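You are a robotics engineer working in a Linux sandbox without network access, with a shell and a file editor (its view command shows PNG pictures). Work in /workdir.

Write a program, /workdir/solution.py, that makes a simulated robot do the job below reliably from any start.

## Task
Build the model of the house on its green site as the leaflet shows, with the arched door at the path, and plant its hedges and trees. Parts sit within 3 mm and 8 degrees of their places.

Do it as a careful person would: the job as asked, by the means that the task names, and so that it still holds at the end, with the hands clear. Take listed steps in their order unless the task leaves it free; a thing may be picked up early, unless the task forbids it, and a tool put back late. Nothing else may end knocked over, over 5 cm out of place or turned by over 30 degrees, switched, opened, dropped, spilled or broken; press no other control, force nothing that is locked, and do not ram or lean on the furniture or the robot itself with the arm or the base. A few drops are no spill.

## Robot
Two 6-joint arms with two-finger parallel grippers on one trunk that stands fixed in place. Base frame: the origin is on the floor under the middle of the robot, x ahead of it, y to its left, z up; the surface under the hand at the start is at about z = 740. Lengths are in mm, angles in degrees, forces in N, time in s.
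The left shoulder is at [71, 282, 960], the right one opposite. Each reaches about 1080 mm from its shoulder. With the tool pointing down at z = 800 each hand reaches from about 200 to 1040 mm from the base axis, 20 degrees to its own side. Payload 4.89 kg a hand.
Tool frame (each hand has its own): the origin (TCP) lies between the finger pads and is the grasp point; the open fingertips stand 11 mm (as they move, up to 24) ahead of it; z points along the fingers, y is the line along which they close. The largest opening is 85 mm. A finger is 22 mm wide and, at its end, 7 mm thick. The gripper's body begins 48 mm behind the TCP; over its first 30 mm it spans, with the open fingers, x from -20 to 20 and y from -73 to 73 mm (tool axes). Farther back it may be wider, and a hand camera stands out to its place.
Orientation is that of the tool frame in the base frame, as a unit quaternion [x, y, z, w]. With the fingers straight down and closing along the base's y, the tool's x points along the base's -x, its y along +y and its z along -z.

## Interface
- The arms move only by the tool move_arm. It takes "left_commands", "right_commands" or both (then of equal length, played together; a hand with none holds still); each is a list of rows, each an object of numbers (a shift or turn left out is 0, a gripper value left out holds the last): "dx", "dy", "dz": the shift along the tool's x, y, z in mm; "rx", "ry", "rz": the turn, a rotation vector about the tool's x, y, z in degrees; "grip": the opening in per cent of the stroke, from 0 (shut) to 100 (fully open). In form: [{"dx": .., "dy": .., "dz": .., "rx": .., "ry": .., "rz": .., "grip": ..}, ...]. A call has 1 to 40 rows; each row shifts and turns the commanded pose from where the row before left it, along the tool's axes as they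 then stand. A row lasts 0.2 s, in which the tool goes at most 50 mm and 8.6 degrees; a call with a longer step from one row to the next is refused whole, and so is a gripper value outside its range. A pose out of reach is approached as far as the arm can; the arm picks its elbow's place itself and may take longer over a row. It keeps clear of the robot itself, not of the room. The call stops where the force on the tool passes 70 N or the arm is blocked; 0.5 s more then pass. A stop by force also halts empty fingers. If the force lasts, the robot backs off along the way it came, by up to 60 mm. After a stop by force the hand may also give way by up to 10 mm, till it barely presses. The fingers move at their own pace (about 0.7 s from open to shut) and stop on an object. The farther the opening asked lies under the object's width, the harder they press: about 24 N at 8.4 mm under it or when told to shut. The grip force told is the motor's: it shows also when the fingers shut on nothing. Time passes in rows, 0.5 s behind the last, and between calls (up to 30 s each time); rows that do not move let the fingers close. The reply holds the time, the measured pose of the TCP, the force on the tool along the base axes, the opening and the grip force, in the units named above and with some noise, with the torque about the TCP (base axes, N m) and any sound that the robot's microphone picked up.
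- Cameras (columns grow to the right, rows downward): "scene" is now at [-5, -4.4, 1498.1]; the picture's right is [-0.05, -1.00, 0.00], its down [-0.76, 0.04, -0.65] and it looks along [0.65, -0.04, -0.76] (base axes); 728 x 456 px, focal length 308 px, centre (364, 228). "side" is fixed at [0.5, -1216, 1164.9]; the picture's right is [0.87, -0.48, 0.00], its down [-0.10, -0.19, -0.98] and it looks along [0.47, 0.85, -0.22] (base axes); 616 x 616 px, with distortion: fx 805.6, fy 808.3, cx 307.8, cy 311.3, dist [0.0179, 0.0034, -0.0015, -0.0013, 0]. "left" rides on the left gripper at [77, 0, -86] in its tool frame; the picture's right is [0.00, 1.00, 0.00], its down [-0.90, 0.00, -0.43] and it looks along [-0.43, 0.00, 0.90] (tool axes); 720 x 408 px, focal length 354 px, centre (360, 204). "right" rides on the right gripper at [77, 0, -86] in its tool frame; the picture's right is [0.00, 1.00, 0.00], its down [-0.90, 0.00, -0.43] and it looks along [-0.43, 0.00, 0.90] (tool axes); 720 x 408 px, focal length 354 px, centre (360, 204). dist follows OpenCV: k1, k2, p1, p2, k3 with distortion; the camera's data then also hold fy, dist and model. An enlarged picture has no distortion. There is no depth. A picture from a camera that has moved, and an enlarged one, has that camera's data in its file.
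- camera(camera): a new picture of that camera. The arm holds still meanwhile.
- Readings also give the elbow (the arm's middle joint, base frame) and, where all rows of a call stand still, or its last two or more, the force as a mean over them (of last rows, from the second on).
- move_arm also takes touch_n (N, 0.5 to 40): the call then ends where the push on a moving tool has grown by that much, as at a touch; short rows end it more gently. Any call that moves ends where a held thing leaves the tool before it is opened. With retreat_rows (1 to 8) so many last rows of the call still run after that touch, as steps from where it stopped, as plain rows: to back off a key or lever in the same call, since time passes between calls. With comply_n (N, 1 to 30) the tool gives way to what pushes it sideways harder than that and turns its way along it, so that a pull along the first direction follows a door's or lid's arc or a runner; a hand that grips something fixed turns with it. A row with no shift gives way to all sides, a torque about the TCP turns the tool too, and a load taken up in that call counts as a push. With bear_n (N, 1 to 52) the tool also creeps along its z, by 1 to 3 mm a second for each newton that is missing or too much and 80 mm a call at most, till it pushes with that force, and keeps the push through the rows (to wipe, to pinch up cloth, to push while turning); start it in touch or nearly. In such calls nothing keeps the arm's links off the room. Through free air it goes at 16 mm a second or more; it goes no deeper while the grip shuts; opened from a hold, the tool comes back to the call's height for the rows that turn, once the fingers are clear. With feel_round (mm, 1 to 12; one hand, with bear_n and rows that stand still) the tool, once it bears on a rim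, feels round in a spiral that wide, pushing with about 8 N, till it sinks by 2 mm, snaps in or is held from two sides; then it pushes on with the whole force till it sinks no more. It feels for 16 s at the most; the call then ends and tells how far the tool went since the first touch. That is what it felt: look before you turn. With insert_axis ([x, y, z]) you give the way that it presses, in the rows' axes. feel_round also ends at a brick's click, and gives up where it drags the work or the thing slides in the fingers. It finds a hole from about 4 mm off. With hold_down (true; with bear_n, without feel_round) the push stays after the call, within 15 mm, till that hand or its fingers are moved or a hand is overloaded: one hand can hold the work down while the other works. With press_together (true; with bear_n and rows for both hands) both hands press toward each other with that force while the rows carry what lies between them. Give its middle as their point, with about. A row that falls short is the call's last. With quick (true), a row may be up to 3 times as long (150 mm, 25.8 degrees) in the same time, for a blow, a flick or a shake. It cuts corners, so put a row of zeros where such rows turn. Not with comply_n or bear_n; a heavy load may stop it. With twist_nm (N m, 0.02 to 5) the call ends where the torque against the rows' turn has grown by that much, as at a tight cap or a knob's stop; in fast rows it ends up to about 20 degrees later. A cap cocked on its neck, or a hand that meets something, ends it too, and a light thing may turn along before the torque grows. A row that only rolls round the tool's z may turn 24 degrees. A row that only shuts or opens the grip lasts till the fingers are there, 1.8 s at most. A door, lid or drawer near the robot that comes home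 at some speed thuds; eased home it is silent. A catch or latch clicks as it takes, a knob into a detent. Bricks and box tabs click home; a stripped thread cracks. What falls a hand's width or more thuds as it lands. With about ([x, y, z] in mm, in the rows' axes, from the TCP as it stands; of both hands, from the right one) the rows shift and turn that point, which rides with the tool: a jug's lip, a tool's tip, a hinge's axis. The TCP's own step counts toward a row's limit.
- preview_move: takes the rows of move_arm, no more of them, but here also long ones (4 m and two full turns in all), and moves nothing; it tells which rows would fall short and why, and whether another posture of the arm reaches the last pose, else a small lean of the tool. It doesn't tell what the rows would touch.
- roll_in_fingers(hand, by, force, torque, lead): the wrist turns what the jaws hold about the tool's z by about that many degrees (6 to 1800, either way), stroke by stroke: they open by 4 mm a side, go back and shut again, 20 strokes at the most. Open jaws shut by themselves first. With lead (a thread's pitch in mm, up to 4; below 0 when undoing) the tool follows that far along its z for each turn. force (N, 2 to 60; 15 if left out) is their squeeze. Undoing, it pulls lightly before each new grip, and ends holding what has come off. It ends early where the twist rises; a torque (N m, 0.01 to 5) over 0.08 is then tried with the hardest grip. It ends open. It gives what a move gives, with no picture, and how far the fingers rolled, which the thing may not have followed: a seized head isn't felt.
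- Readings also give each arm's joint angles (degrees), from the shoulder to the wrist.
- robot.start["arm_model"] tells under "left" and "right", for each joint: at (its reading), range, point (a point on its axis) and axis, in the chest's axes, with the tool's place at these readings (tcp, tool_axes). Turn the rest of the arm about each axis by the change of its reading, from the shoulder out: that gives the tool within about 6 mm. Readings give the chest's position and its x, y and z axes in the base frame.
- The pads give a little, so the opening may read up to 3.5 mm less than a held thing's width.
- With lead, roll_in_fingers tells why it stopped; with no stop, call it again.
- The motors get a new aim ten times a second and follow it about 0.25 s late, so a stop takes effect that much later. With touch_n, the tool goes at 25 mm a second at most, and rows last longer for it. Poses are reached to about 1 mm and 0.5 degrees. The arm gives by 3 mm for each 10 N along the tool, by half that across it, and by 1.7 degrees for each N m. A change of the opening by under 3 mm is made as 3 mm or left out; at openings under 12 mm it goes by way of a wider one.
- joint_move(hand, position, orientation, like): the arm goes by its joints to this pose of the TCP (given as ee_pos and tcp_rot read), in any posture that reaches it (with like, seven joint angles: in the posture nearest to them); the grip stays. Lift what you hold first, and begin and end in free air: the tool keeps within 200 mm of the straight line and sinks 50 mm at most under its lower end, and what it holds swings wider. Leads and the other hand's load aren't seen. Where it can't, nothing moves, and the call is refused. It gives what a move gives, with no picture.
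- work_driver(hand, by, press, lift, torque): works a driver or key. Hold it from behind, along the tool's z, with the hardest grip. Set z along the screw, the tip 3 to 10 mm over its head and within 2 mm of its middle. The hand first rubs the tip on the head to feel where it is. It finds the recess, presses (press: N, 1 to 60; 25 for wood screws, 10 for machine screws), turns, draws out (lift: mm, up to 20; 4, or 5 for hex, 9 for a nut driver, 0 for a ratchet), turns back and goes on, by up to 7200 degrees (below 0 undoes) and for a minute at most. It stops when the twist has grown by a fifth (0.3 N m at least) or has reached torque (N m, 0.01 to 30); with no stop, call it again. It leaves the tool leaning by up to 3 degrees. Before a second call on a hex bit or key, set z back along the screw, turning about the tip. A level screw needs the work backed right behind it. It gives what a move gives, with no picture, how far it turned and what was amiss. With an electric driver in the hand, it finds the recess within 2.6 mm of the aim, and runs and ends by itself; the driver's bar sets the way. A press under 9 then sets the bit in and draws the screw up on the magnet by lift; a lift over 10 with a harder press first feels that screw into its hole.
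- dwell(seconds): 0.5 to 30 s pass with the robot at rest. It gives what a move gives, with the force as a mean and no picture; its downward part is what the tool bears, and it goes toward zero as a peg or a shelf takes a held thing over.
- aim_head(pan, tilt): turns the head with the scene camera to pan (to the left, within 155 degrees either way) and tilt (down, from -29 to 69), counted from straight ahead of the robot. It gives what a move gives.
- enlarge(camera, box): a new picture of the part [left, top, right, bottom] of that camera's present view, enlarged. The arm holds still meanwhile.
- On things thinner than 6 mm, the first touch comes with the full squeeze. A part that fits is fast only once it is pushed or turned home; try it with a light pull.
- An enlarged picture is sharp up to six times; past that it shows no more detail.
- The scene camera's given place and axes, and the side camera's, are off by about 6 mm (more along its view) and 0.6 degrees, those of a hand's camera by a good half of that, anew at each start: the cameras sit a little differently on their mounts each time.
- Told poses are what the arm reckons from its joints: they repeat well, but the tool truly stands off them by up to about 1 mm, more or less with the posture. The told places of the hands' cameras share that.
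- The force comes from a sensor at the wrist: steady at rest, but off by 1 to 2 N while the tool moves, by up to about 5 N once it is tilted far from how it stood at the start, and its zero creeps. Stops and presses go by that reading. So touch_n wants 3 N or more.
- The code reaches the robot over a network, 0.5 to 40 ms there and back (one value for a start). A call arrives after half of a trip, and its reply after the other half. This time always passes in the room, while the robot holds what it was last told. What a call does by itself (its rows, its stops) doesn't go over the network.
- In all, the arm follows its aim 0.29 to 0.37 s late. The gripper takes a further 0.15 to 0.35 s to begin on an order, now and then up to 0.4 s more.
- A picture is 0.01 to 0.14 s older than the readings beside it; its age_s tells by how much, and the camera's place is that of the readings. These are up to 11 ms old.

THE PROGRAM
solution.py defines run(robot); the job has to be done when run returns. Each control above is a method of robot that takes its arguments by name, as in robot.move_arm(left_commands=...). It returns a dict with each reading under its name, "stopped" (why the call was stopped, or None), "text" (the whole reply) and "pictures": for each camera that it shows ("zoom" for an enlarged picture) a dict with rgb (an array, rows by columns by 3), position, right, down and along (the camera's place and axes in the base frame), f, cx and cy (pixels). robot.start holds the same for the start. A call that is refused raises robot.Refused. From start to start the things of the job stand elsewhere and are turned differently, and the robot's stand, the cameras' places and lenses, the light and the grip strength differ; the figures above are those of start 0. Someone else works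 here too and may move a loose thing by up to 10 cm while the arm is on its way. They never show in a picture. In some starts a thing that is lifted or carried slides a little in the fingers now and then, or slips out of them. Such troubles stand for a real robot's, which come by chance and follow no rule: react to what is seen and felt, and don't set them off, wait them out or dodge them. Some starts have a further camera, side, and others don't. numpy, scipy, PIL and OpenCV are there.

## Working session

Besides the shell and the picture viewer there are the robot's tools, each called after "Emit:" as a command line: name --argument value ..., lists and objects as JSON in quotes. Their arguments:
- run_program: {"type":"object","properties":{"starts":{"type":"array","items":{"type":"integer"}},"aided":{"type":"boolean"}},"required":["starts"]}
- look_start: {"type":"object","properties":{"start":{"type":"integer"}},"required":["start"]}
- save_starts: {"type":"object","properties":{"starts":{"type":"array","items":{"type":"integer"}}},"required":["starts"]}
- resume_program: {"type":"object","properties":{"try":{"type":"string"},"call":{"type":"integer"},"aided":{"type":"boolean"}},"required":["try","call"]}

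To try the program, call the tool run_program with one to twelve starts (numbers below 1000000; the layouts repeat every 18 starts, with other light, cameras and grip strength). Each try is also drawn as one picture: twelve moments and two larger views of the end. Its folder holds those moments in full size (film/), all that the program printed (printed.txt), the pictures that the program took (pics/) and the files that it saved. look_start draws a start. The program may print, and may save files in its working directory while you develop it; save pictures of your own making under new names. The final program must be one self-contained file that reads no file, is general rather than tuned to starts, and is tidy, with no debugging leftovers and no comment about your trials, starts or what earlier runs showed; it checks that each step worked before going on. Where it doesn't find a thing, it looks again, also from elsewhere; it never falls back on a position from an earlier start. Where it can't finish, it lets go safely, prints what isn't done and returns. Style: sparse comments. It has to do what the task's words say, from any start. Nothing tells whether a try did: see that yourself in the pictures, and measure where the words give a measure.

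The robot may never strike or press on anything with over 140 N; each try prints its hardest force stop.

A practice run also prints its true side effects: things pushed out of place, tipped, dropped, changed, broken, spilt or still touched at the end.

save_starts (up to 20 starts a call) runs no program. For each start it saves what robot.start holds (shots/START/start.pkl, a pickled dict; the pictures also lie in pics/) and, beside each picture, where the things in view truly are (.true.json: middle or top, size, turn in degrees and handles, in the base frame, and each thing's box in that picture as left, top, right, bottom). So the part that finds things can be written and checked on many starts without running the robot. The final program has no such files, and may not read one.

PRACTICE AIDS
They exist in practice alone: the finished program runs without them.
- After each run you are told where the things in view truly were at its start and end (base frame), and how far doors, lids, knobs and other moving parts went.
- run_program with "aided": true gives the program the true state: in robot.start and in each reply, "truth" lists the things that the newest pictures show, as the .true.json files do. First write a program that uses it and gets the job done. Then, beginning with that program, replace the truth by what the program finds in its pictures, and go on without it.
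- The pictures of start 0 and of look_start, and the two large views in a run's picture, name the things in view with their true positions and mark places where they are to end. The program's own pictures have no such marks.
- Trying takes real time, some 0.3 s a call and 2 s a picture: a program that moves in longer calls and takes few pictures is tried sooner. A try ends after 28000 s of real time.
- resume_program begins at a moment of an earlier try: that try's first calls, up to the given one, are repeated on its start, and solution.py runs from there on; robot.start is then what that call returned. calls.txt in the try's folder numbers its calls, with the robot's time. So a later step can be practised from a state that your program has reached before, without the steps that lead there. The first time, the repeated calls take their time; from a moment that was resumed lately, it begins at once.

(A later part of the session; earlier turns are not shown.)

```bash
cd /workdir; cat src/b_models.py src/b_parts.py src/c_find.py
```

```text
# ---------------------------------------------------------------- the gripper

DOWN = turn(Y, 180)
CAMERA = shift(77, 0, -86) @ turn(Y, -25.5) @ turn(Z, 90)


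def tip(opening):
    """How far the fingertips stand ahead of the TCP."""
    return np.sqrt(57.5 ** 2 - (opening / 2 - 5.7) ** 2) - 33


@lru_cache(None)
def gripper(opening, grow=0.0):
    shape, half, end = Shape(), opening / 2, tip(opening)
    for side in (-1, 1):
        def block(x, y, z):
            return corners((-x - grow, x + grow), np.multiply(y, side), z)
        pad = (half - grow / 2, half + 7 + grow)
        shape.solid(np.r_[block(11, pad, (end - 37.5, end - 2.5)), block(8.5, pad, (end + grow,))])
        shape.solid(block(7, (half + 6, half + 12.5 + grow), (end - 40, end - 6.5 + grow)))
        shape.solid(np.r_[block(13, (half + 1, half + 14), (end - 38,)), block(14, (half + 31 + grow,), (end - 44,)),
                          block(17, (62 + opening / 7,), (-60, -70 - opening / 4)), block(20, (6, 40), (-80,))])
    shape.solid(np.r_[corners((-20, 20), (-20, 20), (-48,)), corners((-20, 20), (-41, 41), (-78, -101))])
    ring = np.array([[np.cos(t), np.sin(t), 0] for t in np.arange(8) * np.pi / 4])
    shape.solid(np.r_[ring * 40 - Z * 100, ring * 42 - Z * 142, ring * 50 - Z * 200])
    shape.solid(corners((-54, -29), (-17, 17), (-121, -82)))
    return shape.solid(np.r_[corners((64, 92), span(0, 28 + 2 * grow), (-82,)), corners((38, 100 + grow), span(0, 28 + 2 * grow), (-103, -123))])


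# ---------------------------------------------------------------- the kit

BOARD, TABLE = -22, -34
STANDS = [(x, 242, 140) for x in (63, 20, -23, -66)] + [(x, 384, 95) for x in (63, 20, -23, -66)] + [(-109, 384, 60)]
COLUMN_HOLES = [(-184.5, 406), (-184.5, 354)]
RACK_HOLES = [(x, -415.6) for x in (5.4, -74.6, -154.6)]


def grooved(shape, z):
    return shape.rect(span(0, 108.5), span(0, 140.5), z).rect(span(0, 95.5), span(0, 127.5), z)


def site_shape():
    """The site's own frame lies on its top, in the middle of the house, with x away from the path."""
    shape = grooved(Shape('lawn').box((-145, 75), (-160, 140), (BOARD, 0)), 0)
    shape.rect(span(0, 56.5), span(38, 22.5), 0).rect(span(0, 60.5), span(-18, 6.5), 0)
    floor = [(-145, -44.2), (-96.2, -44.2), (-96.2, -78.2), (62.3, -78.2), (62.3, 78.2), (-96.2, 78.2), (-96.2, -1.9), (-145, -1.9)]
    shape.outline([(x, y, 0) for x, y in floor], Z, closed=False)
    for y in (75, -100):
        shape.rect(span(-127, 16.5), span(y, 70.5), 0)
    for x, y in ((-84, 60), (-84, -60), (35, 112), (40, -122), (-45, -122)):
        shape.ring(x, y, 0, 3.6)
    shape.patch((-105, 70), (-155, -85), (0, 0), Z, 'lawn').patch((-105, 70), (85, 135), (0, 0), Z, 'lawn')
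    return shape.patch((-92, -60), (-50, 50), (0, 0), Z, 'white').patch((-42, 42), (-8, 20), (0, 0), Z, 'white')


def tray_shape():
    """The board that the site lies on, with the stands for the parts."""
    shape = Shape().box((-240, 90), (-460, 440), (TABLE, BOARD))
    for x, y, length in STANDS:
        shape.box(span(x, 17.5), span(y, length + 8), (BOARD, -11.3))
    return shape.box((-195.5, -173.5), (340, 420), (BOARD, -7.2)).box((-170, 20.5), (-427.7, -403.5), (BOARD, -7.2))


def easel_shape():
    """The leaflet on its stand, with the origin under its lower edge."""
    sheet = np.array([(0, 211, 2), (0, -211, 2), (150, -211, 262), (150, 211, 262)], float)
    normal = unit((-260, 0, 150))
    shape = Shape('white').solid(np.r_[sheet, corners((200,), (-211, 211), (0,))]).outline(sheet, normal)
    return shape.dots([(150 * s, y, 2 + 260 * s) for s in (0.2, 0.5, 0.8) for y in (-204, -120, 120, 204)], normal, 'white')


def wall_shape(length, height, colour, panes=(), arches=()):
    shape = Shape(colour).box(span(0, length), (-3, 3), (0, height))
    u, z = corners(np.linspace(3 - length / 2, length / 2 - 3, length // 9), (0,), np.linspace(3, height - 3, 8)).T[::2]
    plain = np.ones(len(u), bool)
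    for (u0, u1, z0, z1), side in itertools.product(list(panes) + list(arches), (-1, 1)):
        y, r = 3 * side, (u1 - u0) / 2
        if (u0, u1, z0, z1) in arches:
            top = [(u0 + r + r * np.cos(t), y, z1 - r + r * np.sin(t)) for t in np.linspace(0, np.pi, 7)]
        else:
            top = [(u1, y, z1), (u0, y, z1)]
        shape.outline([(u0, y, z0), (u1, y, z0)] + top, Y * side)
        shape.dots(corners((u0 + r / 2, u1 - r / 2), (2 * side,), (0.6 * z0 + 0.4 * z1,)), Y * side, 'dark')
        plain &= (np.abs(u - u0 - r) > r + 1.5) | (z < z0 - 1.5) | (z > z1 + 1.5)
    for side in (-1, 1):
        shape.dots(np.c_[u, 0 * u + 3 * side, z][plain][::2], Y * side, colour)
        shape.patch(span(side * length / 2, 0), (0, 0), (8, height), X * side, colour)
    return shape.patch(span(0, length), (0, 0), (height, height), Z, colour)


def glazing(*bands):
    return [span(u, 22) + band for u in (-27, 0, 27) for band in bands]


def stairs_shape():
    shape, heights = Shape('oak'), [0] + list(range(13, 56, 7))
    profile = [(-28, 0, 0)]
    for k in range(7):
        x = 8 * k - 28
        shape.solid(corners((x, 28), (-11, 11), heights[k:k + 2]))
        profile += [(x, 0, heights[k + 1]), (x + 8, 0, heights[k + 1])]
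        shape.dots((x + 4, 0, heights[k + 1]), Z, 'oak').dots((x, 0, heights[k + 1] - 3.5), -X, 'oak')
        shape.dots((28, 0, heights[k + 1] - 3.5), X, 'oak').dots((x + 4, 0, 0), -Z, 'oak')
        for side in (-1, 1):
            shape.dots(corners((x + 4,), (11 * side,), (5, heights[k + 1] - 4)), Y * side, 'oak')
    profile = np.array(profile + [(28, 0, 0)], float)
    ends = np.roll(profile, -1, 0)
    normals = np.cross(ends - profile, Y)
    for k, (a, b) in enumerate(zip(profile, ends)):
        shape.edge(a - 11 * Y, a + 11 * Y, normals[k - 1], normals[k])
        for side in (-1, 1):
            shape.edge(a + 11 * side * Y, b + 11 * side * Y, normals[k], Y * side)
    return shape


def canopy_shape():
    shape = grooved(Shape('white').box((-96, 60), (-76, 76), (6, 15.5)), 15.5).box((-29, 5), (-11, 11), (15.5, 51), 'tan')
    shape.patch((-92, -58), (-72, 72), (15.5, 15.5), Z, 'white').patch((-44, 44), (-60, 60), (15.5, 15.5), Z, 'white')
    return shape.solid(corners((-47, 47), (-63, 63), (0, 6)))


def roof_shape():
    shape = Shape('slate').box((-60, 60), (-76, 76), (6, 15), 'slate').box((-14, 14), (-18, 18), (15, 33))
    shape.rect(span(27.8, 18.7), span(45.9, 18.7), 15)
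    for y in (-8, 8):
        shape.rect((-10.8, 10.8), span(y, 13.5), 33).dots(corners((-5, 5), (y,), (33,)), Z, 'dark')
    return shape.solid(corners((-47, 47), (-63, 63), (0, 6)))


def hedge_shape():
    shape, top = Shape('leaf').box((-35, 35), (-8, 8), (0, 21), 'leaf'), corners((-32, 32), (-5, 5), (24,))[[0, 1, 3, 2]]
    for a, b in zip(top, np.roll(top, -1, 0)):
        shape.edge(a, b, Z, Z + unit(np.cross(Z, b - a)), FAINT)
    return shape.solid(np.r_[corners((-35, 35), (-8, 8), (21,)), top]).patch((-32, 32), (0, 0), (24, 24), Z, 'leaf')


def chimney_shape():
    return Shape('brick').box((-9, 9), (-9, 9), (0, 36), 'brick').lathe([(36, 4.9), (44, 4.25)], None, (False, True))


def pegged(colour, peg=None):
    return Shape(colour).lathe([(0, 2.4), (1.7, 3.5), (11, 3.5)], peg, (True, False))


def column_shape():
    shape = pegged('white').lathe([(11, 7), (15, 7)], 'white').lathe([(15, 5), (66, 5)], 'white', (False, False))
    return shape.lathe([(66, 7), (69, 7)], 'white')


def tree_shape(crown, colour):
    shape = pegged(colour, 'bark').lathe([(11, 6.5), (13.5, 6.5), (16.6, 3.5)], 'bark', (True, False))
    return shape.lathe([(16.6, 3.5), (crown[0][0], 3.5)], 'bark', (False, False)).lathe(crown, colour, (False, False))


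# ---------------------------------------------------------------- the parts

class Kind:
    """A sort of part, with its origin in the middle of its foot and z up.

    order: how many turns about z look alike (0: round); rests: the directions that can point down;
    pinches: (point, closing axis, width, cost); depth: how far it goes in; flips: the axes of half turns
    that are easily overlooked; foot: the size of a square-edged foot.
    """

    def __init__(self, name, shape, order, rests, pinches, depth, flips=(), foot=None):
        self.name, self.shape, self.order, self.depth, self.foot = name, shape, order, depth, foot
        self.rests = [unit(r) for r in rests]
        self.pinches = [(np.array(p, float), axis, width, cost) for p, axis, width, cost in pinches]
        self.alike = [turn(Z, a) for a in np.arange(0, 360, 360 / (order or 24))]
        self.twins = [shift(shape.middle) @ turn(axis, 180) @ shift(-shape.middle) for axis in flips]

    @cached_property
    def any_way(self):
        """Directions all round that can point down, without those that look alike."""
        out = []
        for polar in range(0, 76 if self.shape.radius > 90 else 181, 15):
            count = int(23.9 * np.sin(np.radians(polar)) / self.order) + 1 if self.order else 1
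            out += [apply(turn(Z, 360 * k / count / max(1, self.order)) @ turn(Y, -polar), -Z) for k in range(count)]
        return out

    def nearest(self, T, to):
        """Of the poses that look like T, the one that is turned most like another."""
        if self.order:
            return min((T @ S for S in self.alike), key=lambda A: gap(A, to)[1])
        return placed(align(to[:3, 2], T[:3, 2]) @ to, T[:3, 3])

    def miss(self, T, goal):
        """How far, in mm and degrees, the part at T is from the goal."""
        up = shift(self.shape.middle * Z)
        return gap(self.nearest(T, goal) @ up, goal @ up)


class Part(Body):
    def __init__(self, kind, T):
        super().__init__(kind.shape, T)
        self.kind = kind


def wall(name, length, height, colour, panes=(), arches=(), depth=8):
    end, aside = length / 2 - 13, min(30, length / 2 - 12)
    pinches = [((u, 0, height - 13), Y, 6, min(abs(u) / 4, 8)) for u in sorted({0, -15, 15, -end, end})]
    pinches += [((u, 0, z), Y, 6, 10) for u, z in ((-end, height / 2), (end, height / 2), (-aside, 13), (aside, 13))]
    pinches += [((u, 0, height / 2), Z, height, 10) for u in (-aside, 0, aside)]
    pinches += [((0, 0, z), X, length, 12) for z in (12, height - 12) if length < 75]
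    rests, flips = ([-Z, Y, -Y], (X, Y, Z)) if arches else ([-Z, Y], (X,))
    return Kind(name, wall_shape(length, height, colour, panes, arches), 1 if arches else 2, rests, pinches, depth, flips, (length, 6))


def tree(name, colour, crown, pinches, lying):
    return Kind(name, tree_shape(crown, colour), 0, [-Z, lying], pinches, 11)


SITE = Kind('site', site_shape(), 1, [-Z], [], 0, [Z])
EASEL = Kind('leaflet', easel_shape(), 1, [-Z], [], 0)
PARTITION = wall('partition', 60, 58, 'tan', [(-8, 8, 9, 46)])
STONE = wall('stone wall', 140, 66, 'stone', [(-46, -24, 30, 50), (24, 46, 30, 50)])
ARCHED = wall('arched wall', 140, 66, 'white', arches=[(-41, -19, 21, 56.5), (10, 38, 9, 58.5)])
TALL_GLAZED = wall('tall glazed wall', 95, 66, 'blue', glazing((12, 47), (51, 60)))
SHORT_WHITE = wall('short white wall', 95, 66, 'white', [(-15, 15, 28, 52)])
LONG_SLATTED = wall('long slatted wall', 140, 54, 'rust', depth=7.3)
LOW_GLAZED = wall('low glazed wall', 95, 54, 'blue', glazing((18, 36), (40, 48)), depth=7.3)
SHORT_SLATTED = wall('short slatted wall', 95, 54, 'rust', depth=7.3)
STAIRS = Kind('staircase', stairs_shape(), 1, [-Z, Y, -Y, X, (-7, 0, 8), (3, 0, -10), (-3, 0, -10)],
              [((10, 0, 32), Y, 22, 0), ((8, 0, 22), Y, 22, 1), ((-10, 0, 10), Y, 22, 8), ((18, 0, 10), Y, 22, 8),
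               ((0, 0, 6), X, 56, 12), ((23, 0, 27.5), Z, 55, 12)], 6, (Z, Z - X))
COLUMN = Kind('column', column_shape(), 0, [-Z, X, Z], [((0, 0, 60), Y, 14, 0), ((0, 0, 40), Y, 10, 2), ((0, 0, 13), Y, 14, 8)], 11, [X])
CANOPY = Kind('canopy floor', canopy_shape(), 1, [-Z], [((-12, 0, 37), Y, 22, 0), ((-12, 0, 37), X, 34, 3)], 5.3, [Z])
ROOF = Kind('roof', roof_shape(), 1, [-Z], [((0, 0, 24), X, 28, 0), ((0, 0, 24), Y, 36, 0)], 5.2, [Z])
CHIMNEY = Kind('chimney', chimney_shape(), 4, [-Z, X], [((0, 0, 29), Y, 18, 0), ((0, 0, 7), Y, 18, 8)], 7.5, [X])
HEDGE = Kind('hedge', hedge_shape(), 2, [-Z, (1, 0, -3), Y, Z],
             [((u, 0, 14), Y, 16, abs(u) / 3) for u in (0, -12, 12, -22, 22)] + [((0, 0, 14), X, 70, 10)]
             + [((u, 0, 12), Z, 24, 8) for u in (-22, 22)], 6, [X], (70, 16))
ROUND_TREE = tree('round tree', 'crown', [(31, 5), (41.5, 16.9), (52, 19.5), (62, 18.5), (70.5, 12.1), (74, 2)],
                  [((0, 0, 53), Y, 39, 0)], (0.945, 0, -0.33))
BALL = Shape().lathe([(20.5 * np.sin(t), 20.5 * np.cos(t)) for t in np.linspace(-1.4, 1.4, 6)])
CYPRESS = tree('cypress', 'leaf', [(17.5, 2.5), (31, 10.85), (51, 10.9), (75, 6.9), (92, 1)], [((0, 0, 46), Y, 22, 0)], X)

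# The leaflet's order: the kind, what it stands on, and its place there (x, y, height of the rim, turn).
LEAFLET = [
    (PARTITION, None, (0, -18, 0, 0)), (STAIRS, None, (0, 38, 0, 0)),
    (STONE, None, (51, 0, 0, 90)), (ARCHED, None, (-51, 0, 0, -90)),
    (TALL_GLAZED, None, (0, -67, 0, 0)), (SHORT_WHITE, None, (0, 67, 0, 0)),
    (COLUMN, None, (-84, -60, 0, 0)), (COLUMN, None, (-84, 60, 0, 0)),
    (CANOPY, None, (0, 0, 58, 0)),
    (LONG_SLATTED, CANOPY, (51, 0, 15.5, 90)), (LONG_SLATTED, CANOPY, (-51, 0, 15.5, 90)),
    (LOW_GLAZED, CANOPY, (0, -67, 15.5, 0)), (SHORT_SLATTED, CANOPY, (0, 67, 15.5, 0)),
    (ROOF, CANOPY, (0, 0, 62.2, 0)), (CHIMNEY, ROOF, (27.8, 45.9, 15, 0)),
    (CYPRESS, None, (-45, -122, 0, 0)), (ROUND_TREE, None, (35, 112, 0, 0)), (ROUND_TREE, None, (40, -122, 0, 0)),
    (HEDGE, None, (-127, 75, 0, 90)), (HEDGE, None, (-127, -100, 0, 90)),
]


# ---------------------------------------------------------------- finding things

def stiff(body, frame, deviations):
    """The stiffness for a fit in which the body strays by so much along and about a frame's axes."""
    A = adjoint(inv(frame) @ body.world) / np.array(deviations, float)[:, None]
    return A.T @ A


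def loose(body, deviations):
    """The stiffness for a fit in which the body's middle strays by so much along and about the base axes."""
    return stiff(body, shift(body.middle), deviations)


def scan(view, body, spots, others=()):
    """How well the body matches the picture with its middle moved to each of the pixel spots; a thin outline tells little."""
    _, uv, normals, _ = view.outline(body, others, 3.0, 0)
    dots, paints = view.skin(body, others)
    if len(uv) < 6:
        return np.zeros(len(spots))
    moves = np.round(spots - view.project(body.middle)).astype(np.int32)

    def mean(maps, points, layers):
        some = slice(None, None, len(points) // 70 + 1)
        u, v = (points[some, k].astype(np.int32) + moves[:, k, None] for k in (0, 1))
        seen = (u >= 0) & (v >= 0) & (u < view.size[0]) & (v < view.size[1])
        return (np.take(maps, (layers[some] * view.size[1] + v) * view.size[0] + u, mode='clip') * seen).mean(1) / 255

    score, (names, counts) = mean(view.ridges, uv, facing(normals)), np.unique(paints, return_counts=True)
    for paint, count in zip(names, counts):
        score += 0.6 * count ** 0.2 / (counts ** 0.2).sum() * mean(view.likeness(paint), dots[paints == paint], np.zeros(count, int))
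    area = cv2.contourArea(cv2.convexHull(uv.astype(np.float32)))
    return (score - 0.5) * area / (area + 200)


def coarse(view, body):
    return view.near(body.middle, 32 / body.shape.radius)


def moved_to(view, body, spot):
    ray = view.rays(spot)
    return shift(view.eye + ray * view.f / view.scale(body.middle) - body.middle) @ body.world


def slide(view, body, within, others=()):
    """The pose to which the body has to slide across the picture, by so many mm at most, to match it best."""
    view = coarse(view, body)
    reach = int(within * view.scale(body.middle)) + 1
    moves = np.mgrid[-reach:reach + 1, -reach:reach + 1].reshape(2, -1).T
    spots = view.project(body.middle) + moves
    score = scan(view, body, spots, others) - 0.045 * np.linalg.norm(moves, axis=1) / reach
    return moved_to(view, body, spots[score.argmax()])


class Match:
    """How well a body agrees with pictures: the shares of its edges and colours that are there, and the edge length seen."""

    def __init__(self, body, views, others=()):
        edges, colours, self.length = [np.zeros(0)], [np.zeros(0)], 0.0
        for view in views:
            view = view.near(body.middle, 1.6)
            _, uv, normals, _ = view.outline(body, others, 2.5, 0)
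            edges.append(view.edge_at(uv, normals))
            self.length = max(self.length, 2.5 * len(uv) / view.scale(body.middle))
            dots, paints = view.skin(body, others)
            for paint in set(paints):
                colours.append(view.paint_at(dots[paints == paint], paint))
        edges, colours = np.concatenate(edges), np.concatenate(colours)
        self.edges = edges.mean() if len(edges) > 8 else 0.0
        self.colours = colours.mean() if len(colours) > 2 else 0.5
        self.quality = 0.7 * self.edges + 0.3 * self.colours - max(0, 0.45 - self.colours)

    @property
    def evidence(self):
        return (self.quality - 0.5) * self.length ** 0.5


def refine(body, views, others=(), deviations=(6, 6, 1.5, 2, 2, 8)):
    """Fits a free-standing body to the pictures, coarsely first."""
    views = [v for v in views if v.shows(body)]
    stiffness = {body: loose(body, deviations)}
    fit([(coarse(v, body), body) for v in views], stiffness, others, (3,), 3.0)
    fit([(v.near(body.middle, 2), body) for v in views], stiffness, others, (4, 2.5))
    return Match(body, views, others)


def resting(view, shape, R, spot, floor, bodies=()):
    """The pose, turned by R and seen at the spot, in which the shape lies on the floor level or on a broad body."""
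    rise = -apply(R, shape.hull - shape.middle)[:, 2].min()
    point = view.ground(spot, floor + rise)
    if bodies:
        points = view.ground(spot, floor + rise + np.arange(170, -15, -2.0)[:, None])
        under = hidden(points - Z * rise, point + Z * 1e5, [body for body in bodies if body.shape.radius > 90], 0)
        point = points[under.argmax()] if under.any() else point
    return placed(R, point - apply(R, shape.middle))


def search(view, kind, downs, floor, bodies, region, most, cells=8):
    """Likely poses of a kind in a picture, with one of some directions down; region tells for points whether it may be there."""
    shape, anyhow, centre = kind.shape, downs is kind.any_way, view.ground(view.size / 2, floor)
    view = view.near(centre, (24 if anyhow else 32) / shape.radius).without(bodies)
    spots = np.mgrid[1:view.size[0]:2, 1:view.size[1]:2].reshape(2, -1).T
    points = view.ground(spots, floor + 25)
    size = max(3, int(shape.radius * view.scale(centre)))
    colour = view.likeness(shape.colour) / 255
    for body in bodies:
        if body.shape.colour == shape.colour:
            cv2.fillConvexPoly(colour, cv2.convexHull(view.project(apply(body.world, body.shape.hull)).astype(np.int32)), 0.1)
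    colour, round_it = (cv2.blur(colour, (k * size, k * size))[spots[:, 1], spots[:, 0]] for k in (1, 4))
    busy = cv2.blur(view.ridges.max(0) / 255, (2 * size, 2 * size))[spots[:, 1], spots[:, 0]]
    fill = 0.6 * np.median(np.ptp(shape.hull, axis=0)) / shape.radius  # of the window, at the most
    promise = np.where(region(points) & (colour > 0.1), np.minimum(colour, fill) * np.minimum(busy, 0.4), 0)
    leaflet = [body for body in bodies if body.shape is EASEL.shape]
    promise[hidden(points, view.eye, view.covers) | hidden(view.ground(spots, floor - 25), view.eye, leaflet)] = 0
    cell, found = np.inf if anyhow else max(0.07 * view.f, 0.6 * size), []
    for _ in range(cells):
        if promise.max() < 0.02:
            break
        near = np.abs(spots - spots[promise.argmax()]).max(1) <= cell
        some = np.argsort(-promise * near)[:min(200 * cells, np.count_nonzero(promise * near))]
        anchor, promise[near] = np.clip(spots[some].mean(0), 0.8 * size, view.size - 0.8 * size), 0
        for down in downs:
            upright = abs(down[2]) > 0.99
            for yaw in np.arange(0, 360 / kind.order if upright else 360, 9 if anyhow else 7.5) if kind.order or not upright else [0]:
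                R = turn(Z, yaw) @ align(down, -Z)
                score = scan(view, Body(shape, resting(view, shape, R, anchor, floor)), spots[some]) - 0.3 * round_it[some]
                found.append((score.max(), R, anchor, spots[some[score.argmax()]]))
    poses = []
    for _, R, anchor, spot in sorted(found, key=lambda f: -f[0])[:40 * most]:
        R = align(view.rays(anchor), view.rays(spot)) @ R if anyhow else R
        if len(poses) < most and all(np.abs(spot - s).max() > size / 3 or kind.miss(R, Q)[1] > 25 for Q, s in poses):
            poses.append((R, spot))
    return [resting(view, shape, R, spot, floor, bodies) for R, spot in poses]


def lined_up(body, view, views):
    """The match and the pose of the body where, along its ray of one view, the other views agree best."""
    ray = view.eye - body.middle
    moves = np.arange(-60, 120, 2.5)[:, None] * unit(ray)
    smalls = [coarse(other, body) for other in views if other is not view]
    score = sum(scan(small, body, small.project(body.middle + moves)) for small in smalls)
    return score.max(), shift(moves[score.argmax()]) @ body.world


def leaning(kind, slot, views, others):
    """The pose, aslant in a slot, in which a wall matches the pictures best."""
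    poses = [slot @ shift(0, 0, abs(lean) / 10) @ turn(X, lean) for lean in range(-36, 37, 3)]
    return max(poses, key=lambda T: Match(Body(kind.shape, T), views, others).evidence)


def settled(kind, poses, views, others, deviations=(6, 6, 4, 8, 8, 8), doubt=None):
    """The poses fitted to the pictures, as (match, part) pairs with the most telling first."""
    pairs = []
    for T in poses:
        part = Part(kind, T)
        match = refine(part, views, others, deviations)
        match.quality -= doubt(part, others) if doubt else 0
        pairs.append((match, part))
    return sorted(pairs, key=lambda pair: -pair[0].evidence)


def shaken(match, part, views, others, doubt):
    """A middling fit tried anew from round about, in case it has caught on a wrong edge."""
    for _ in range(2):
        if 0.55 < match.quality < 0.85:
            poses = [shift(part.middle) @ turn(axis, by) @ shift(-part.middle) @ part.T for axis in (X, Y, Z) for by in (-7, 7)]
            poses += [shift(axis * by) @ part.T for axis in (X, Y, Z) for by in (-5, 5)]
            best = settled(part.kind, poses, views, others, doubt=doubt)[0]
            if best[0].quality < match.quality + 0.02:
                break
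            match, part = best
    return match, part


def lead(first, second, views, others):
    """By how much the pictures favour one of two poses, going by the edges in which they differ."""
    total = 0.0
    for view in views:
        view = view.near(first.middle, 3)
        marks = [view.outline(body, others, 2.5, 0, FAINT)[1:3] for body in (first, second)]
        trees = [cKDTree(np.c_[uv, 3 * (n[:, 0] ** 2 - n[:, 1] ** 2), 6 * n[:, 0] * n[:, 1]]) for uv, n in marks]
        for sign, (uv, normals), mine, theirs in zip((1, -1), marks, trees, trees[::-1]):
            own = theirs.query(mine.data)[0] > 2.5
            if theirs.n and own.any():
                total += sign * (np.exp(-view.steps(uv[own], normals[own], 2)[0] ** 2 / 2).max(1) - 0.45).sum()
    return total


def trunk_ways(T, views, others):
    """Poses of a round tree at T, turned about its crown to where the pictures show a trunk."""
    k, centre = np.arange(2500) + 0.5, apply(T, Z * 53)
    z = 1 - k / 1250
    ways = np.c_[np.cos(2.39996 * k) * np.sqrt(1 - z * z), np.sin(2.39996 * k) * np.sqrt(1 - z * z), z]
    points, score = centre - ways * np.arange(25, 52, 5)[:, None, None], 0
    for view in views:
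        view = view.near(centre, 1.2)
        uv = view.project(points)
        normals = np.broadcast_to(unit(uv[-1] - uv[0]) @ [[0, 1], [-1, 0]], uv.shape).reshape(-1, 2)
        uv = uv.reshape(-1, 2)
        sides = sum(view.edge_at(uv + side * 3.5 * view.scale(centre) * normals, normals) for side in (-1, 1))
        seen = view.inside(uv) & ~hidden(points.reshape(-1, 3), view.eye, [Body(BALL, shift(centre)), *others, *view.covers])
        score += (((sides + view.paint_at(uv, 'bark')) / 3 - 0.4) * seen).reshape(len(points), -1).sum(0)
    poses = [shift(centre) @ align(T[:3, 2], way) @ shift(-centre) @ T for way in ways[np.argsort(-score)[:40]]]
    return distinct(ROUND_TREE.shape, poses, 12, 3)


def slat_shift(part, view, others):
    """By how many mm the slats run closer to the top edge of a wall than to its foot, and the weight of that."""
    body, view = Body(part.shape, part.T), view.near(part.middle, 5)
    fit([(view, body)], {body: (1, 1, 1, 0.5, 0.5, 0.5)}, others, (3, 2.5), 3.0)
    end, face, height = body.shape.bounds[1]
    eye, inward = apply(inv(body.T), view.eye), np.arange(-0.9, 8, 0.2)
    lengths, weight = [], abs(unit(eye - body.shape.middle)[1]) * view.scale(body.middle)
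    for z in (height - inward, inward):
        points = apply(body.T, corners(np.arange(4 - end, end - 4, 0.3), (face * np.sign(eye[1]),), z)).reshape(-1, len(z), 3)
        uv = view.project(points)
        seen = view.inside(uv).all(1) & ~hidden(points[:, 0], view.eye, [*others, *view.covers])
        light = np.log(view.sample(view.smooth, uv).sum(-1) + 12)
        stripes = (light - cv2.blur(light, (1, 13)))[seen]
        pattern = stripes[:, -15:].mean(1)
        lengths.append(0.2 * (pattern @ stripes[:, :-15]).sum() / max(pattern @ pattern, 1e-6))
        weight *= min(1, seen.sum() / 150)
    return lengths[0] - lengths[1], weight


def upside_down(part, views, others):
    """Whether the slats of a wall show that its top edge has been taken for its foot."""
    cues = [slat_shift(part, view, others) for view in views]
    return sum(np.clip(mm, -1, 1) * weight for mm, weight in cues if weight > 0.5) < 0


def best_twin(match, part, views, others, doubt=None):
    """Of a fitted part and the poses that are easily taken for it, the one that the pictures bear out best."""
    kind = part.kind
    for _ in range(2):
        first = part
        poses = trunk_ways(part.T, views, others) if kind is ROUND_TREE else [part.T @ twin for twin in kind.twins]
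        for rival_match, rival in settled(kind, poses, views, others, (4, 4, 4, 5, 5, 5), doubt):
            if rival_match.quality > match.quality - 0.12 and lead(rival, part, views, others) > 3 + 10 * (part.T[2, 2] - rival.T[2, 2]):
                match, part = rival_match, rival
        if part is first:
            break
    return match, part


def slipped(views, body, tool, rolls, others, most=5):
    """The poses that match the pictures best among those that a held body can slide or swing to between the pads."""
    moves = corners(np.arange(-18, 19, 2), (0,), np.arange(-18, 19, 2)) - 10 * unit(tool[2, :3] * (1, 0, 1))
    moves, pivot = moves @ tool[:3, :3].T, tool @ shift(0, 0, 10)
    views, found = [view.near(body.middle, 1.2) for view in views], []
    usual = 20 + sum(len(view.outline(body, others, 4.0, 0)[0]) for view in views)
    for swing, roll in itertools.product(range(-36, 37, 3), rolls):
        T = pivot @ turn(Y, swing) @ turn(X, roll) @ inv(pivot) @ body.world
        seen = []
        for view in views:
            points, _, normals, _ = view.outline(Body(body.shape, T), others, 4.0, 0)
            uv = view.project(apply(T, points) + moves[:, None])
            seen.append(np.where(view.inside(uv), view.edge_at(uv, normals), 0.45))
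        seen = np.hstack(seen)
        score = (seen - 0.45).sum(1) / usual - np.linalg.norm(moves, axis=1) / 500 - np.hypot(swing, roll) / 600
        found += [(score[k], shift(moves[k]) @ T) for k in np.argsort(-score)[:8]]
    return distinct(body.shape, [T for _, T in sorted(found, key=lambda pair: -pair[0])], 4.5, most)


def distinct(shape, poses, by, most):
    """The first few of the poses that lie more than so many mm apart."""
    out = []
    for T in poses:
        if len(out) < most and all(apart(shape, T, other) > by for other in out):
            out.append(T)
    return out


def apart(shape, A, B):
    return np.linalg.norm(apply(A, shape.hull) - apply(B, shape.hull), axis=1).max()


def hits(body, views, others):
    """For each visible edge point of the body: how exactly it lies on an edge of the pictures, from 0 to 1."""
    out = [np.zeros(4)]
    for view in views:
        view = view.near(body.middle, 2.6)
        _, uv, normals, _ = view.outline(body, others, 2.5, 0)
        if len(uv):
            out.append((np.exp(-view.steps(uv, normals, 2)[0] ** 2 / 2).max(1) + view.edge_at(uv, normals)) / 2)
    return np.concatenate(out)
```

```bash
cd /workdir; cat src/d_arms.py src/e_plan.py
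```

```text
# ---------------------------------------------------------------- the arms

class Trouble(Exception):
    """A step did not go as it should; weight is how many of the step's attempts that uses up."""
    weight = 1


class Unseen(Trouble):
    weight = 4


class HemmedIn(Trouble):
    weight = 0.4


class Dropped(Trouble):
    def __init__(self, part):
        super().__init__('it slipped out of the fingers')
        self.part = part


def between(A, B, s, spin=0.0):
    """The pose a share s of the way from A to B; spin adds whole turns about the tool's z."""
    lean = align(A[:3, 2], B[:3, 2])
    roll = heading(A[:3, :3].T @ lean[:3, :3].T @ B[:3, 0])
    T = untwist(twist(lean) * s) @ A @ turn(Z, (roll + spin) * s)
    return placed(T, A[:3, 3] + s * (B[:3, 3] - A[:3, 3]))


def line(A, B, step=45.0, swing=7.5, spin=0.0):
    far, turned = gap(A, B)
    if spin:
        turned = 360 - turned + 2 * angle(A[:3, 2], B[:3, 2])
    count = int(max(far / step, turned / swing)) + 1
    return [between(A, B, (k + 1) / count, spin) for k in range(count)]


@lru_cache(None)
def link(length, radius):
    return Shape().solid([apply(turn(Z, a), (radius, 0, z)) for a in range(0, 360, 45) for z in (-radius, length + radius)])


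class Arm:
    def __init__(self, robot, side):
        self.robot, self.side = robot, side
        self.read(robot.start)
        self.aim = self.pose
        model = robot.start['arm_model'][side]
        chest = np.array(robot.start['chest axes'], float)
        self.live = [k for k, (low, high) in enumerate(model['range']) if high > low]
        self.limits = np.array(model['range'], float)[self.live]
        self.limits[2, 0] += 14  # an elbow that is nearly straight leaves no room to lift
        self.points = np.array(model['point'], float)[self.live] @ chest + robot.start['chest position']
        self.axes = unit(np.array(model['axis'], float)[self.live] @ chest)
        self.zero, self.zero_pose = self.joints, self.pose
        self.outward = np.sign(self.points[0, 1])
        self.home = shift(self.points[0] + [290, 270 * self.outward, 110]) @ DOWN
        self.load = self.hold = None  # the part in the fingers, and the tool's pose on it
        self.beside = []  # the other hand where it is parked

    def read(self, reply):
        self.reply = reply
        self.pose = shift(reply[self.side + '_ee_pos'])
        self.pose[:3, :3] = Rotation.from_quat(reply[self.side + '_tcp_rot']).as_matrix()
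        self.force = np.array(reply[self.side + '_force'], float)
        self.width = reply[self.side + '_gripper_width']

    @property
    def joints(self):
        return np.array(self.reply[self.side + '_joint angles'], float)[self.live]

    def forward(self, joints):
        T, points, axes = np.eye(4), [], []
        for point, axis, change in zip(self.points, self.axes, joints - self.zero):
            points.append(apply(T, point))
            axes.append(T[:3, :3] @ axis)
            step = turn(axis, change)
            T = T @ placed(step, point - step[:3, :3] @ point)
        return T @ self.zero_pose, np.array(points), np.array(axes)

    def bodies(self, grow=0.0):
        _, points, axes = self.forward(self.joints)
        elbow = points[2] + axes[2] * (axes[2] @ (points[1] - points[2]))
        points = [points[1], elbow, *points[2:]]
        links = [Body(link(round(np.linalg.norm(b - a)), radius), placed(align(Z, b - a), a))
                 for a, b, radius in zip(points, points[1:], (65, 75, 55, 55, 55))]
        return links + [Body(gripper(round(self.width), grow), self.pose)]

    def trace(self, joints, poses, margin):
        """The joint angles at the end of a run of poses, or None where the arm cannot follow; the last joint is unbounded."""
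        low, high = np.minimum(self.limits[:, 0] + margin, joints - 1), np.maximum(self.limits[:, 1] - margin, joints + 1)
        for goal in poses:
            for _ in range(12):
                T, points, axes = self.forward(joints)
                miss = np.r_[(goal[:3, 3] - T[:3, 3]) / 300, np.radians(twist(goal @ inv(T))[3:])]
                if np.abs(miss).max() < 0.002:
                    break
                J = np.c_[np.cross(axes, T[:3, 3] - points) / 300, axes].T
                joints = joints + np.degrees(np.clip(np.linalg.solve(J.T @ J + 1e-4 * np.eye(6), J.T @ miss), -0.4, 0.4))
            else:
                return None
            if ((joints < low) | (joints > high))[:-1].any() or np.linalg.norm(np.cross(axes[3], axes[5])) < 0.3:
                return None
        return joints

    def reaches(self, T, obstacles=()):
        """Whether the tool can work at T, with the wrist clear of the obstacles."""
        joints = self.trace(self.zero, line(self.zero_pose, T, 250, 60), 14)
        if joints is None or abs((joints[-1] + 180) % 360 - 180) > self.limits[-1, 1] - 7:
            return False
        _, points, _ = self.forward(joints)
        wrist = np.vstack([np.linspace(a, b, 4) for a, b in zip(points[2:], points[3:])])
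        if any(body.shape.distance(apply(inv(body.world), wrist), 70) < 70 for body in (*obstacles, *self.beside)):
            return False
        return clearance(gripper(85), T, self.beside, 40) >= 40

    def way(self, start, joints, goal, step=45.0):
        """Poses from start to goal that keep the wrist within its stops, and the joint angles at the end."""
        roll = heading(start[:3, :3].T @ align(goal[:3, 2], start[:3, 2])[:3, :3] @ goal[:3, 0])
        for spin in (0, -360 * np.sign(roll)):
            poses = line(start, goal, step, spin=spin)
            end = self.trace(joints, poses[3::4] + poses[-1:], 6)
            if end is not None and abs(end[-1]) < self.limits[-1, 1] - 1:
                return poses, end
        raise Trouble('out of reach')

    def send(self, poses, rest=0, **options):
        """Runs through the poses, one a row; tells whether the arm got to the end."""
        rows = []
        for A, B in zip([self.aim] + poses, poses):
            rows.append(dict(zip(('dx', 'dy', 'dz', 'rx', 'ry', 'rz'), twist(inv(A) @ B).tolist())))
        rows += [{}] * rest
        for k in range(0, len(rows), 40):
            self.read(self.robot.move_arm(**{self.side + '_commands': rows[k:k + 40]}, **options))
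            self.aim = (poses[:k + 40] or [self.aim])[-1]
            far, turned = gap(self.pose, self.aim)
            why = self.reply['stopped'] or ''
            short = bool(why) or far > 6 or turned > 3
            if short:
                self.aim = self.pose
            if self.load:
                self.load.T = self.pose @ inv(self.hold)
                if self.width < 2 or 'left the tool' in why:
                    part, self.load = self.load, None
                    raise Dropped(part)
            if 'passed its limit' in why:
                raise Trouble('the hand ran into something')
            if short:
                return False
        return True

    def go(self, *goals, step=45.0):
        """Moves through free air, with a pause at each goal, and takes out the drift of the aim."""
        poses, joints, start = [], self.joints, self.aim
        for goal in goals:
            if max(gap(start, goal)) > 0.2:
                more, joints = self.way(start, joints, goal, step)
                poses, start = poses + more + [goal] * 2, goal
        if not self.send(poses):
            raise Trouble('stopped on the way')
        self.aim = between(self.aim, self.pose, 0.75)

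    def feel(self, goal, force=5.0, step=4.0):
        """Moves straight toward a pose; tells whether something was touched first."""
        return not self.send(line(self.aim, goal, step, 2), touch_n=force)

    def grip(self, opening):
        self.read(self.robot.move_arm(**{self.side + '_commands': [{'grip': float(np.clip(opening / 0.85, 0, 100))}, {}]}))


class Eye:
    """A camera, on a hand or on the head."""

    def __init__(self, robot, arm=None):
        self.robot, self.arm, self.name = robot, arm, arm.side if arm else 'scene'
        self.mount, self.play = Mount(), (0.8, 0.2) if arm else (0.3, 0.03)
        self.lens = View(robot.start['pictures'][self.name], self.mount)
        self.parked = None  # how the camera stands off its told pose while the arm is parked

    @property
    def view(self):
        """The camera's geometry as it stands now."""
        if self.arm:
            self.lens.slack.T = self.arm.pose @ CAMERA
        return self.lens

    def whole(self, covers):
        picture = self.robot.camera(camera=self.name)['pictures'][self.name]
        self.lens = View(picture, self.mount)
        return View(picture, self.mount, covers, self.play)

    def closeup(self, point, width, covers):
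        view = self.view
        half = view.size / 2 * np.clip(width * view.scale(point) / view.size[0], 1 / 6, 1)
        middle = np.clip(view.project(point), half, view.size - half)
        box = np.r_[middle - half, middle + half].round(1).tolist()
        view = View(self.robot.enlarge(camera=self.name, box=box)['pictures']['zoom'], self.mount, covers, self.play)
        if self.parked is not None and gap(self.arm.pose, self.arm.home)[0] < 10:
            view.slack.anchor = view.slack.T = view.slack.T @ self.parked
            view.play = view.play / 2
        return view


def looking_at(point, far, yaw, pitch):
    """The tool pose whose camera looks at a point, toward yaw and by pitch off the vertical."""
    T = turn(Z, yaw) @ turn(Y, 25.5 - pitch) @ DOWN
    return placed(T, point - apply(T @ CAMERA, Z * far))


# ---------------------------------------------------------------- choosing a grip

Grip = namedtuple('Grip', 'T width cost family')
Stance = namedtuple('Stance', 'cost T opening')
Plan = namedtuple('Plan', 'cost arm grip stance')

MOST_TILT = 62
STANDOFF = 60


@lru_cache(None)
def grips(kind):
    """Every tool pose, in the part's frame, that pinches it; deep grips cost least."""
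    out, body = [], [Body(kind.shape)]
    choices = itertools.product(kind.pinches, (1, -1) if kind.order == 1 else (1,), range(-180, 180, 15))
    for family, ((point, axis, width, cost), flip, lean) in enumerate(choices):
        z, R = apply(turn(axis, lean), X if axis is Z else -Z), np.eye(4)
        R[:3, :3] = np.c_[np.cross(axis * flip, z), axis * flip, z]
        for reach, shallow in ((14, 0), (10, 1), (7, 2.5), (4.5, 4.5), (1.7, 7)):
            T = placed(R, point + z * (reach - tip(width)))
            if clearance(gripper(width + 5), T, body, 2) > 1:
                out.append(Grip(T, width, cost + shallow, family))
    return out


def tilt(T):
    return angle(T[:3, 2], -Z)


def backed(T, by=STANDOFF):
    return T @ shift(0, 0, -by)


def room(T, width, opening, bodies):
    """The least gap round the hand as it comes to T open, shuts there and lifts."""
    least = clearance(gripper(width), T, bodies, 6)
    for pose in [backed(T, d) for d in (0, 20, 40, STANDOFF)] + [shift(0, 0, d) @ T for d in (20, 50) if tilt(T) > 5]:
        if least > 0.6:
            least = clearance(gripper(opening), pose, bodies, least)
    return least


def topples(shape, T, bodies):
    """Whether the shape at T lacks something to rest on to one side of its middle."""
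    points = apply(T, shape.cloud)
    borne = points[hidden(points - 3 * Z, points[0] + Z * 1e5, bodies, 0)] - apply(T, shape.middle)
    return not all((borne @ apply(turn(Z, yaw), X) > 6).any() for yaw in range(0, 360, 30))


def postures(kind, T):
    """The poses that look like T; a round part is first rolled so that its y lies level."""
    if not kind.order and abs(T[2, 2]) < 0.995:
        T = T @ turn(Z, heading(T[2, :2]))
    return [T @ S for S in kind.alike]


class Spot:
    """A pose at which a part is taken or set down, among obstacles.

    margins: how much wider than the part the fingers may open there; extra: a further cost of (arm, hold, width, tool pose).
    """

    def __init__(self, kind, T, bodies, margins, extra=None):
        self.kind, self.poses, self.bodies, self.margins, self.extra = kind, postures(kind, T), bodies, margins, extra

    def lean(self, hold):
        """The least cost of the tool's tilt."""
        least = np.degrees(np.arccos(np.clip(max(-T[2, :3] @ hold[:3, 2] for T in self.poses), -1, 1)))
        return (least / 15) ** 2 if least < MOST_TILT else np.inf

    def stance(self, arm, hold, width, budget, facing_way):
        """The cheapest tool pose to work at with a hold, and the opening to use there."""
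        def effort(T):
            return (tilt(T) / 15) ** 2 + angle(T[:3, 0], facing_way) * np.linalg.norm(facing_way) / 300

        best = None
        for T in sorted((pose @ hold for pose in self.poses), key=effort):
            if effort(T) >= budget:
                break
            if tilt(T) > MOST_TILT:
                continue
            free, opening = 0.6, None
            for margin in self.margins:
                wide = min(85, width + margin)
                least = min(room(T, width, wide, self.bodies), (wide - width) * 0.6)
                if least < free:
                    break
                free, opening = least + 0.01, wide
            cost = effort(T) + (6 - free) ** 2 / 3
            if opening and cost < budget and all(arm.reaches(P, self.bodies) for P in (T, shift(0, 0, 50) @ backed(T))):
                cost += self.extra(arm, hold, width, T) if self.extra else 0
                if cost < budget:
                    best, budget = Stance(cost - 0.3, T, opening), cost - 0.3
        return best

    def plans(self, arm, facing_way, most=14):
        """The cheapest grips that an arm can use here, no two of a family."""
        found = {}
        for grip in sorted(grips(self.kind), key=lambda grip: grip.cost + self.lean(grip.T)):
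            if len(found) < most and grip.family not in found and self.lean(grip.T) < np.inf:
                if stance := self.stance(arm, grip.T, grip.width, 60, facing_way):
                    found[grip.family] = Plan(grip.cost + stance.cost + strain(arm, stance.T), arm, grip, stance)
        return sorted(found.values(), key=lambda plan: plan.cost)


def strain(arm, T):
    return np.linalg.norm(T[:3, 3] - arm.points[0]) / 100


def direct_plan(arms, start, goal):
    """The best arm and grip to take a part from one spot to another."""
    options = []
    for grip, arm in itertools.product(grips(start.kind), arms):
        base, later = grip.cost + strain(arm, start.poses[0]), goal.lean(grip.T)
        options.append((base + start.lean(grip.T) + later, base, later, arm, grip))
    best = Plan(65, None, None, None)
    for bound, base, later, arm, grip in sorted(options, key=lambda option: option[0]):
        if bound >= best.cost:
            break
        pick = start.stance(arm, grip.T, grip.width, best.cost - base - later, 3 * arm.aim[:3, 0])
        place = pick and goal.stance(arm, grip.T, grip.width, best.cost - base - pick.cost, -X)
        if place:
            best = Plan(base + pick.cost + place.cost, arm, grip, pick)
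    return best if best.arm else None


def meeting(shape, hands, points, bodies):
    """The lowest pose of a part at which two hands, given as (arm, hold, opening), can both hold it."""
    a, b = (hold[:3, 2] for _, hold, _ in hands)
    R = align(a - b, -Y * hands[0][0].outward)
    down = apply(R, a + b + 0.01 * hands[0][1][:3, 0])
    R = turn(Y, 180 - np.degrees(np.arctan2(down[0], down[2]))) @ R
    turns = [turn(Z, yaw) @ turn(Y, lean) @ turn(X, roll) @ R for lean in (0, -30, 30, -60, 90, -90, 180) for yaw in (0, 25, -25) for roll in (0, 20, -20)]
    middle = points.mean(0)

    def reached(T, obstacles):
        return all(tilt(T @ hold) < 100 and arm.reaches(backed(T @ hold, d), obstacles) for arm, hold, _ in hands for d in (0, STANDOFF))
    turns = list(itertools.islice((Q for Q in turns if reached(placed(Q, middle), ())), 4))
    for point, Q in itertools.product(points, turns):
        T = placed(Q, point - apply(Q, shape.middle))
        tools = [(gripper(opening), backed(T @ hold, d)) for _, hold, opening in hands for d in (0, STANDOFF)]
        if all(clearance(body, pose, bodies, 18) >= 18 for body, pose in [(shape, T)] + tools) and reached(T, bodies):
            return T


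def relay(giver, hold, width, offers, kind, points, bodies, spare):
    """The cheapest of the other arm's plans whose grip it can take from the giver; its stance is that of the meeting."""
    def clear(moving, opening, still, shut):
        return all(clearance(gripper(opening), backed(moving, d), [Body(gripper(shut), still)], spare) >= spare for d in (0, 20, 40, STANDOFF))

    tries = 0
    for offer, S in itertools.product(offers, kind.alike):
        take, opening, letting = S @ offer.grip.T, min(85, offer.grip.width + 16), min(85, width + 12)
        if tries < 3 and angle(take[:3, 2], hold[:3, 2]) > 55 and clear(take, opening, hold, width) and clear(hold, letting, take, offer.grip.width):
            tries += 1
            T = meeting(kind.shape, [(giver, hold, letting), (offer.arm, take, opening)], points, bodies)
            if T is not None:
                return Plan(offer.cost, offer.arm, offer.grip._replace(T=take), Stance(0, T @ take, opening))


def corner_first(kind, end, side, deep, along, across, pitch, roll):
    """A square foot's pose over its socket, pivoting about one corner that is so deep in and so far past the rim's corner."""
    corner = np.multiply((*kind.foot, 0), (end, side, 0)) / 2
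    return shift(corner + (end * along, side * across, kind.depth)) @ turn(Y, end * pitch) @ turn(X, -side * roll) @ shift(-corner - Z * deep)
```

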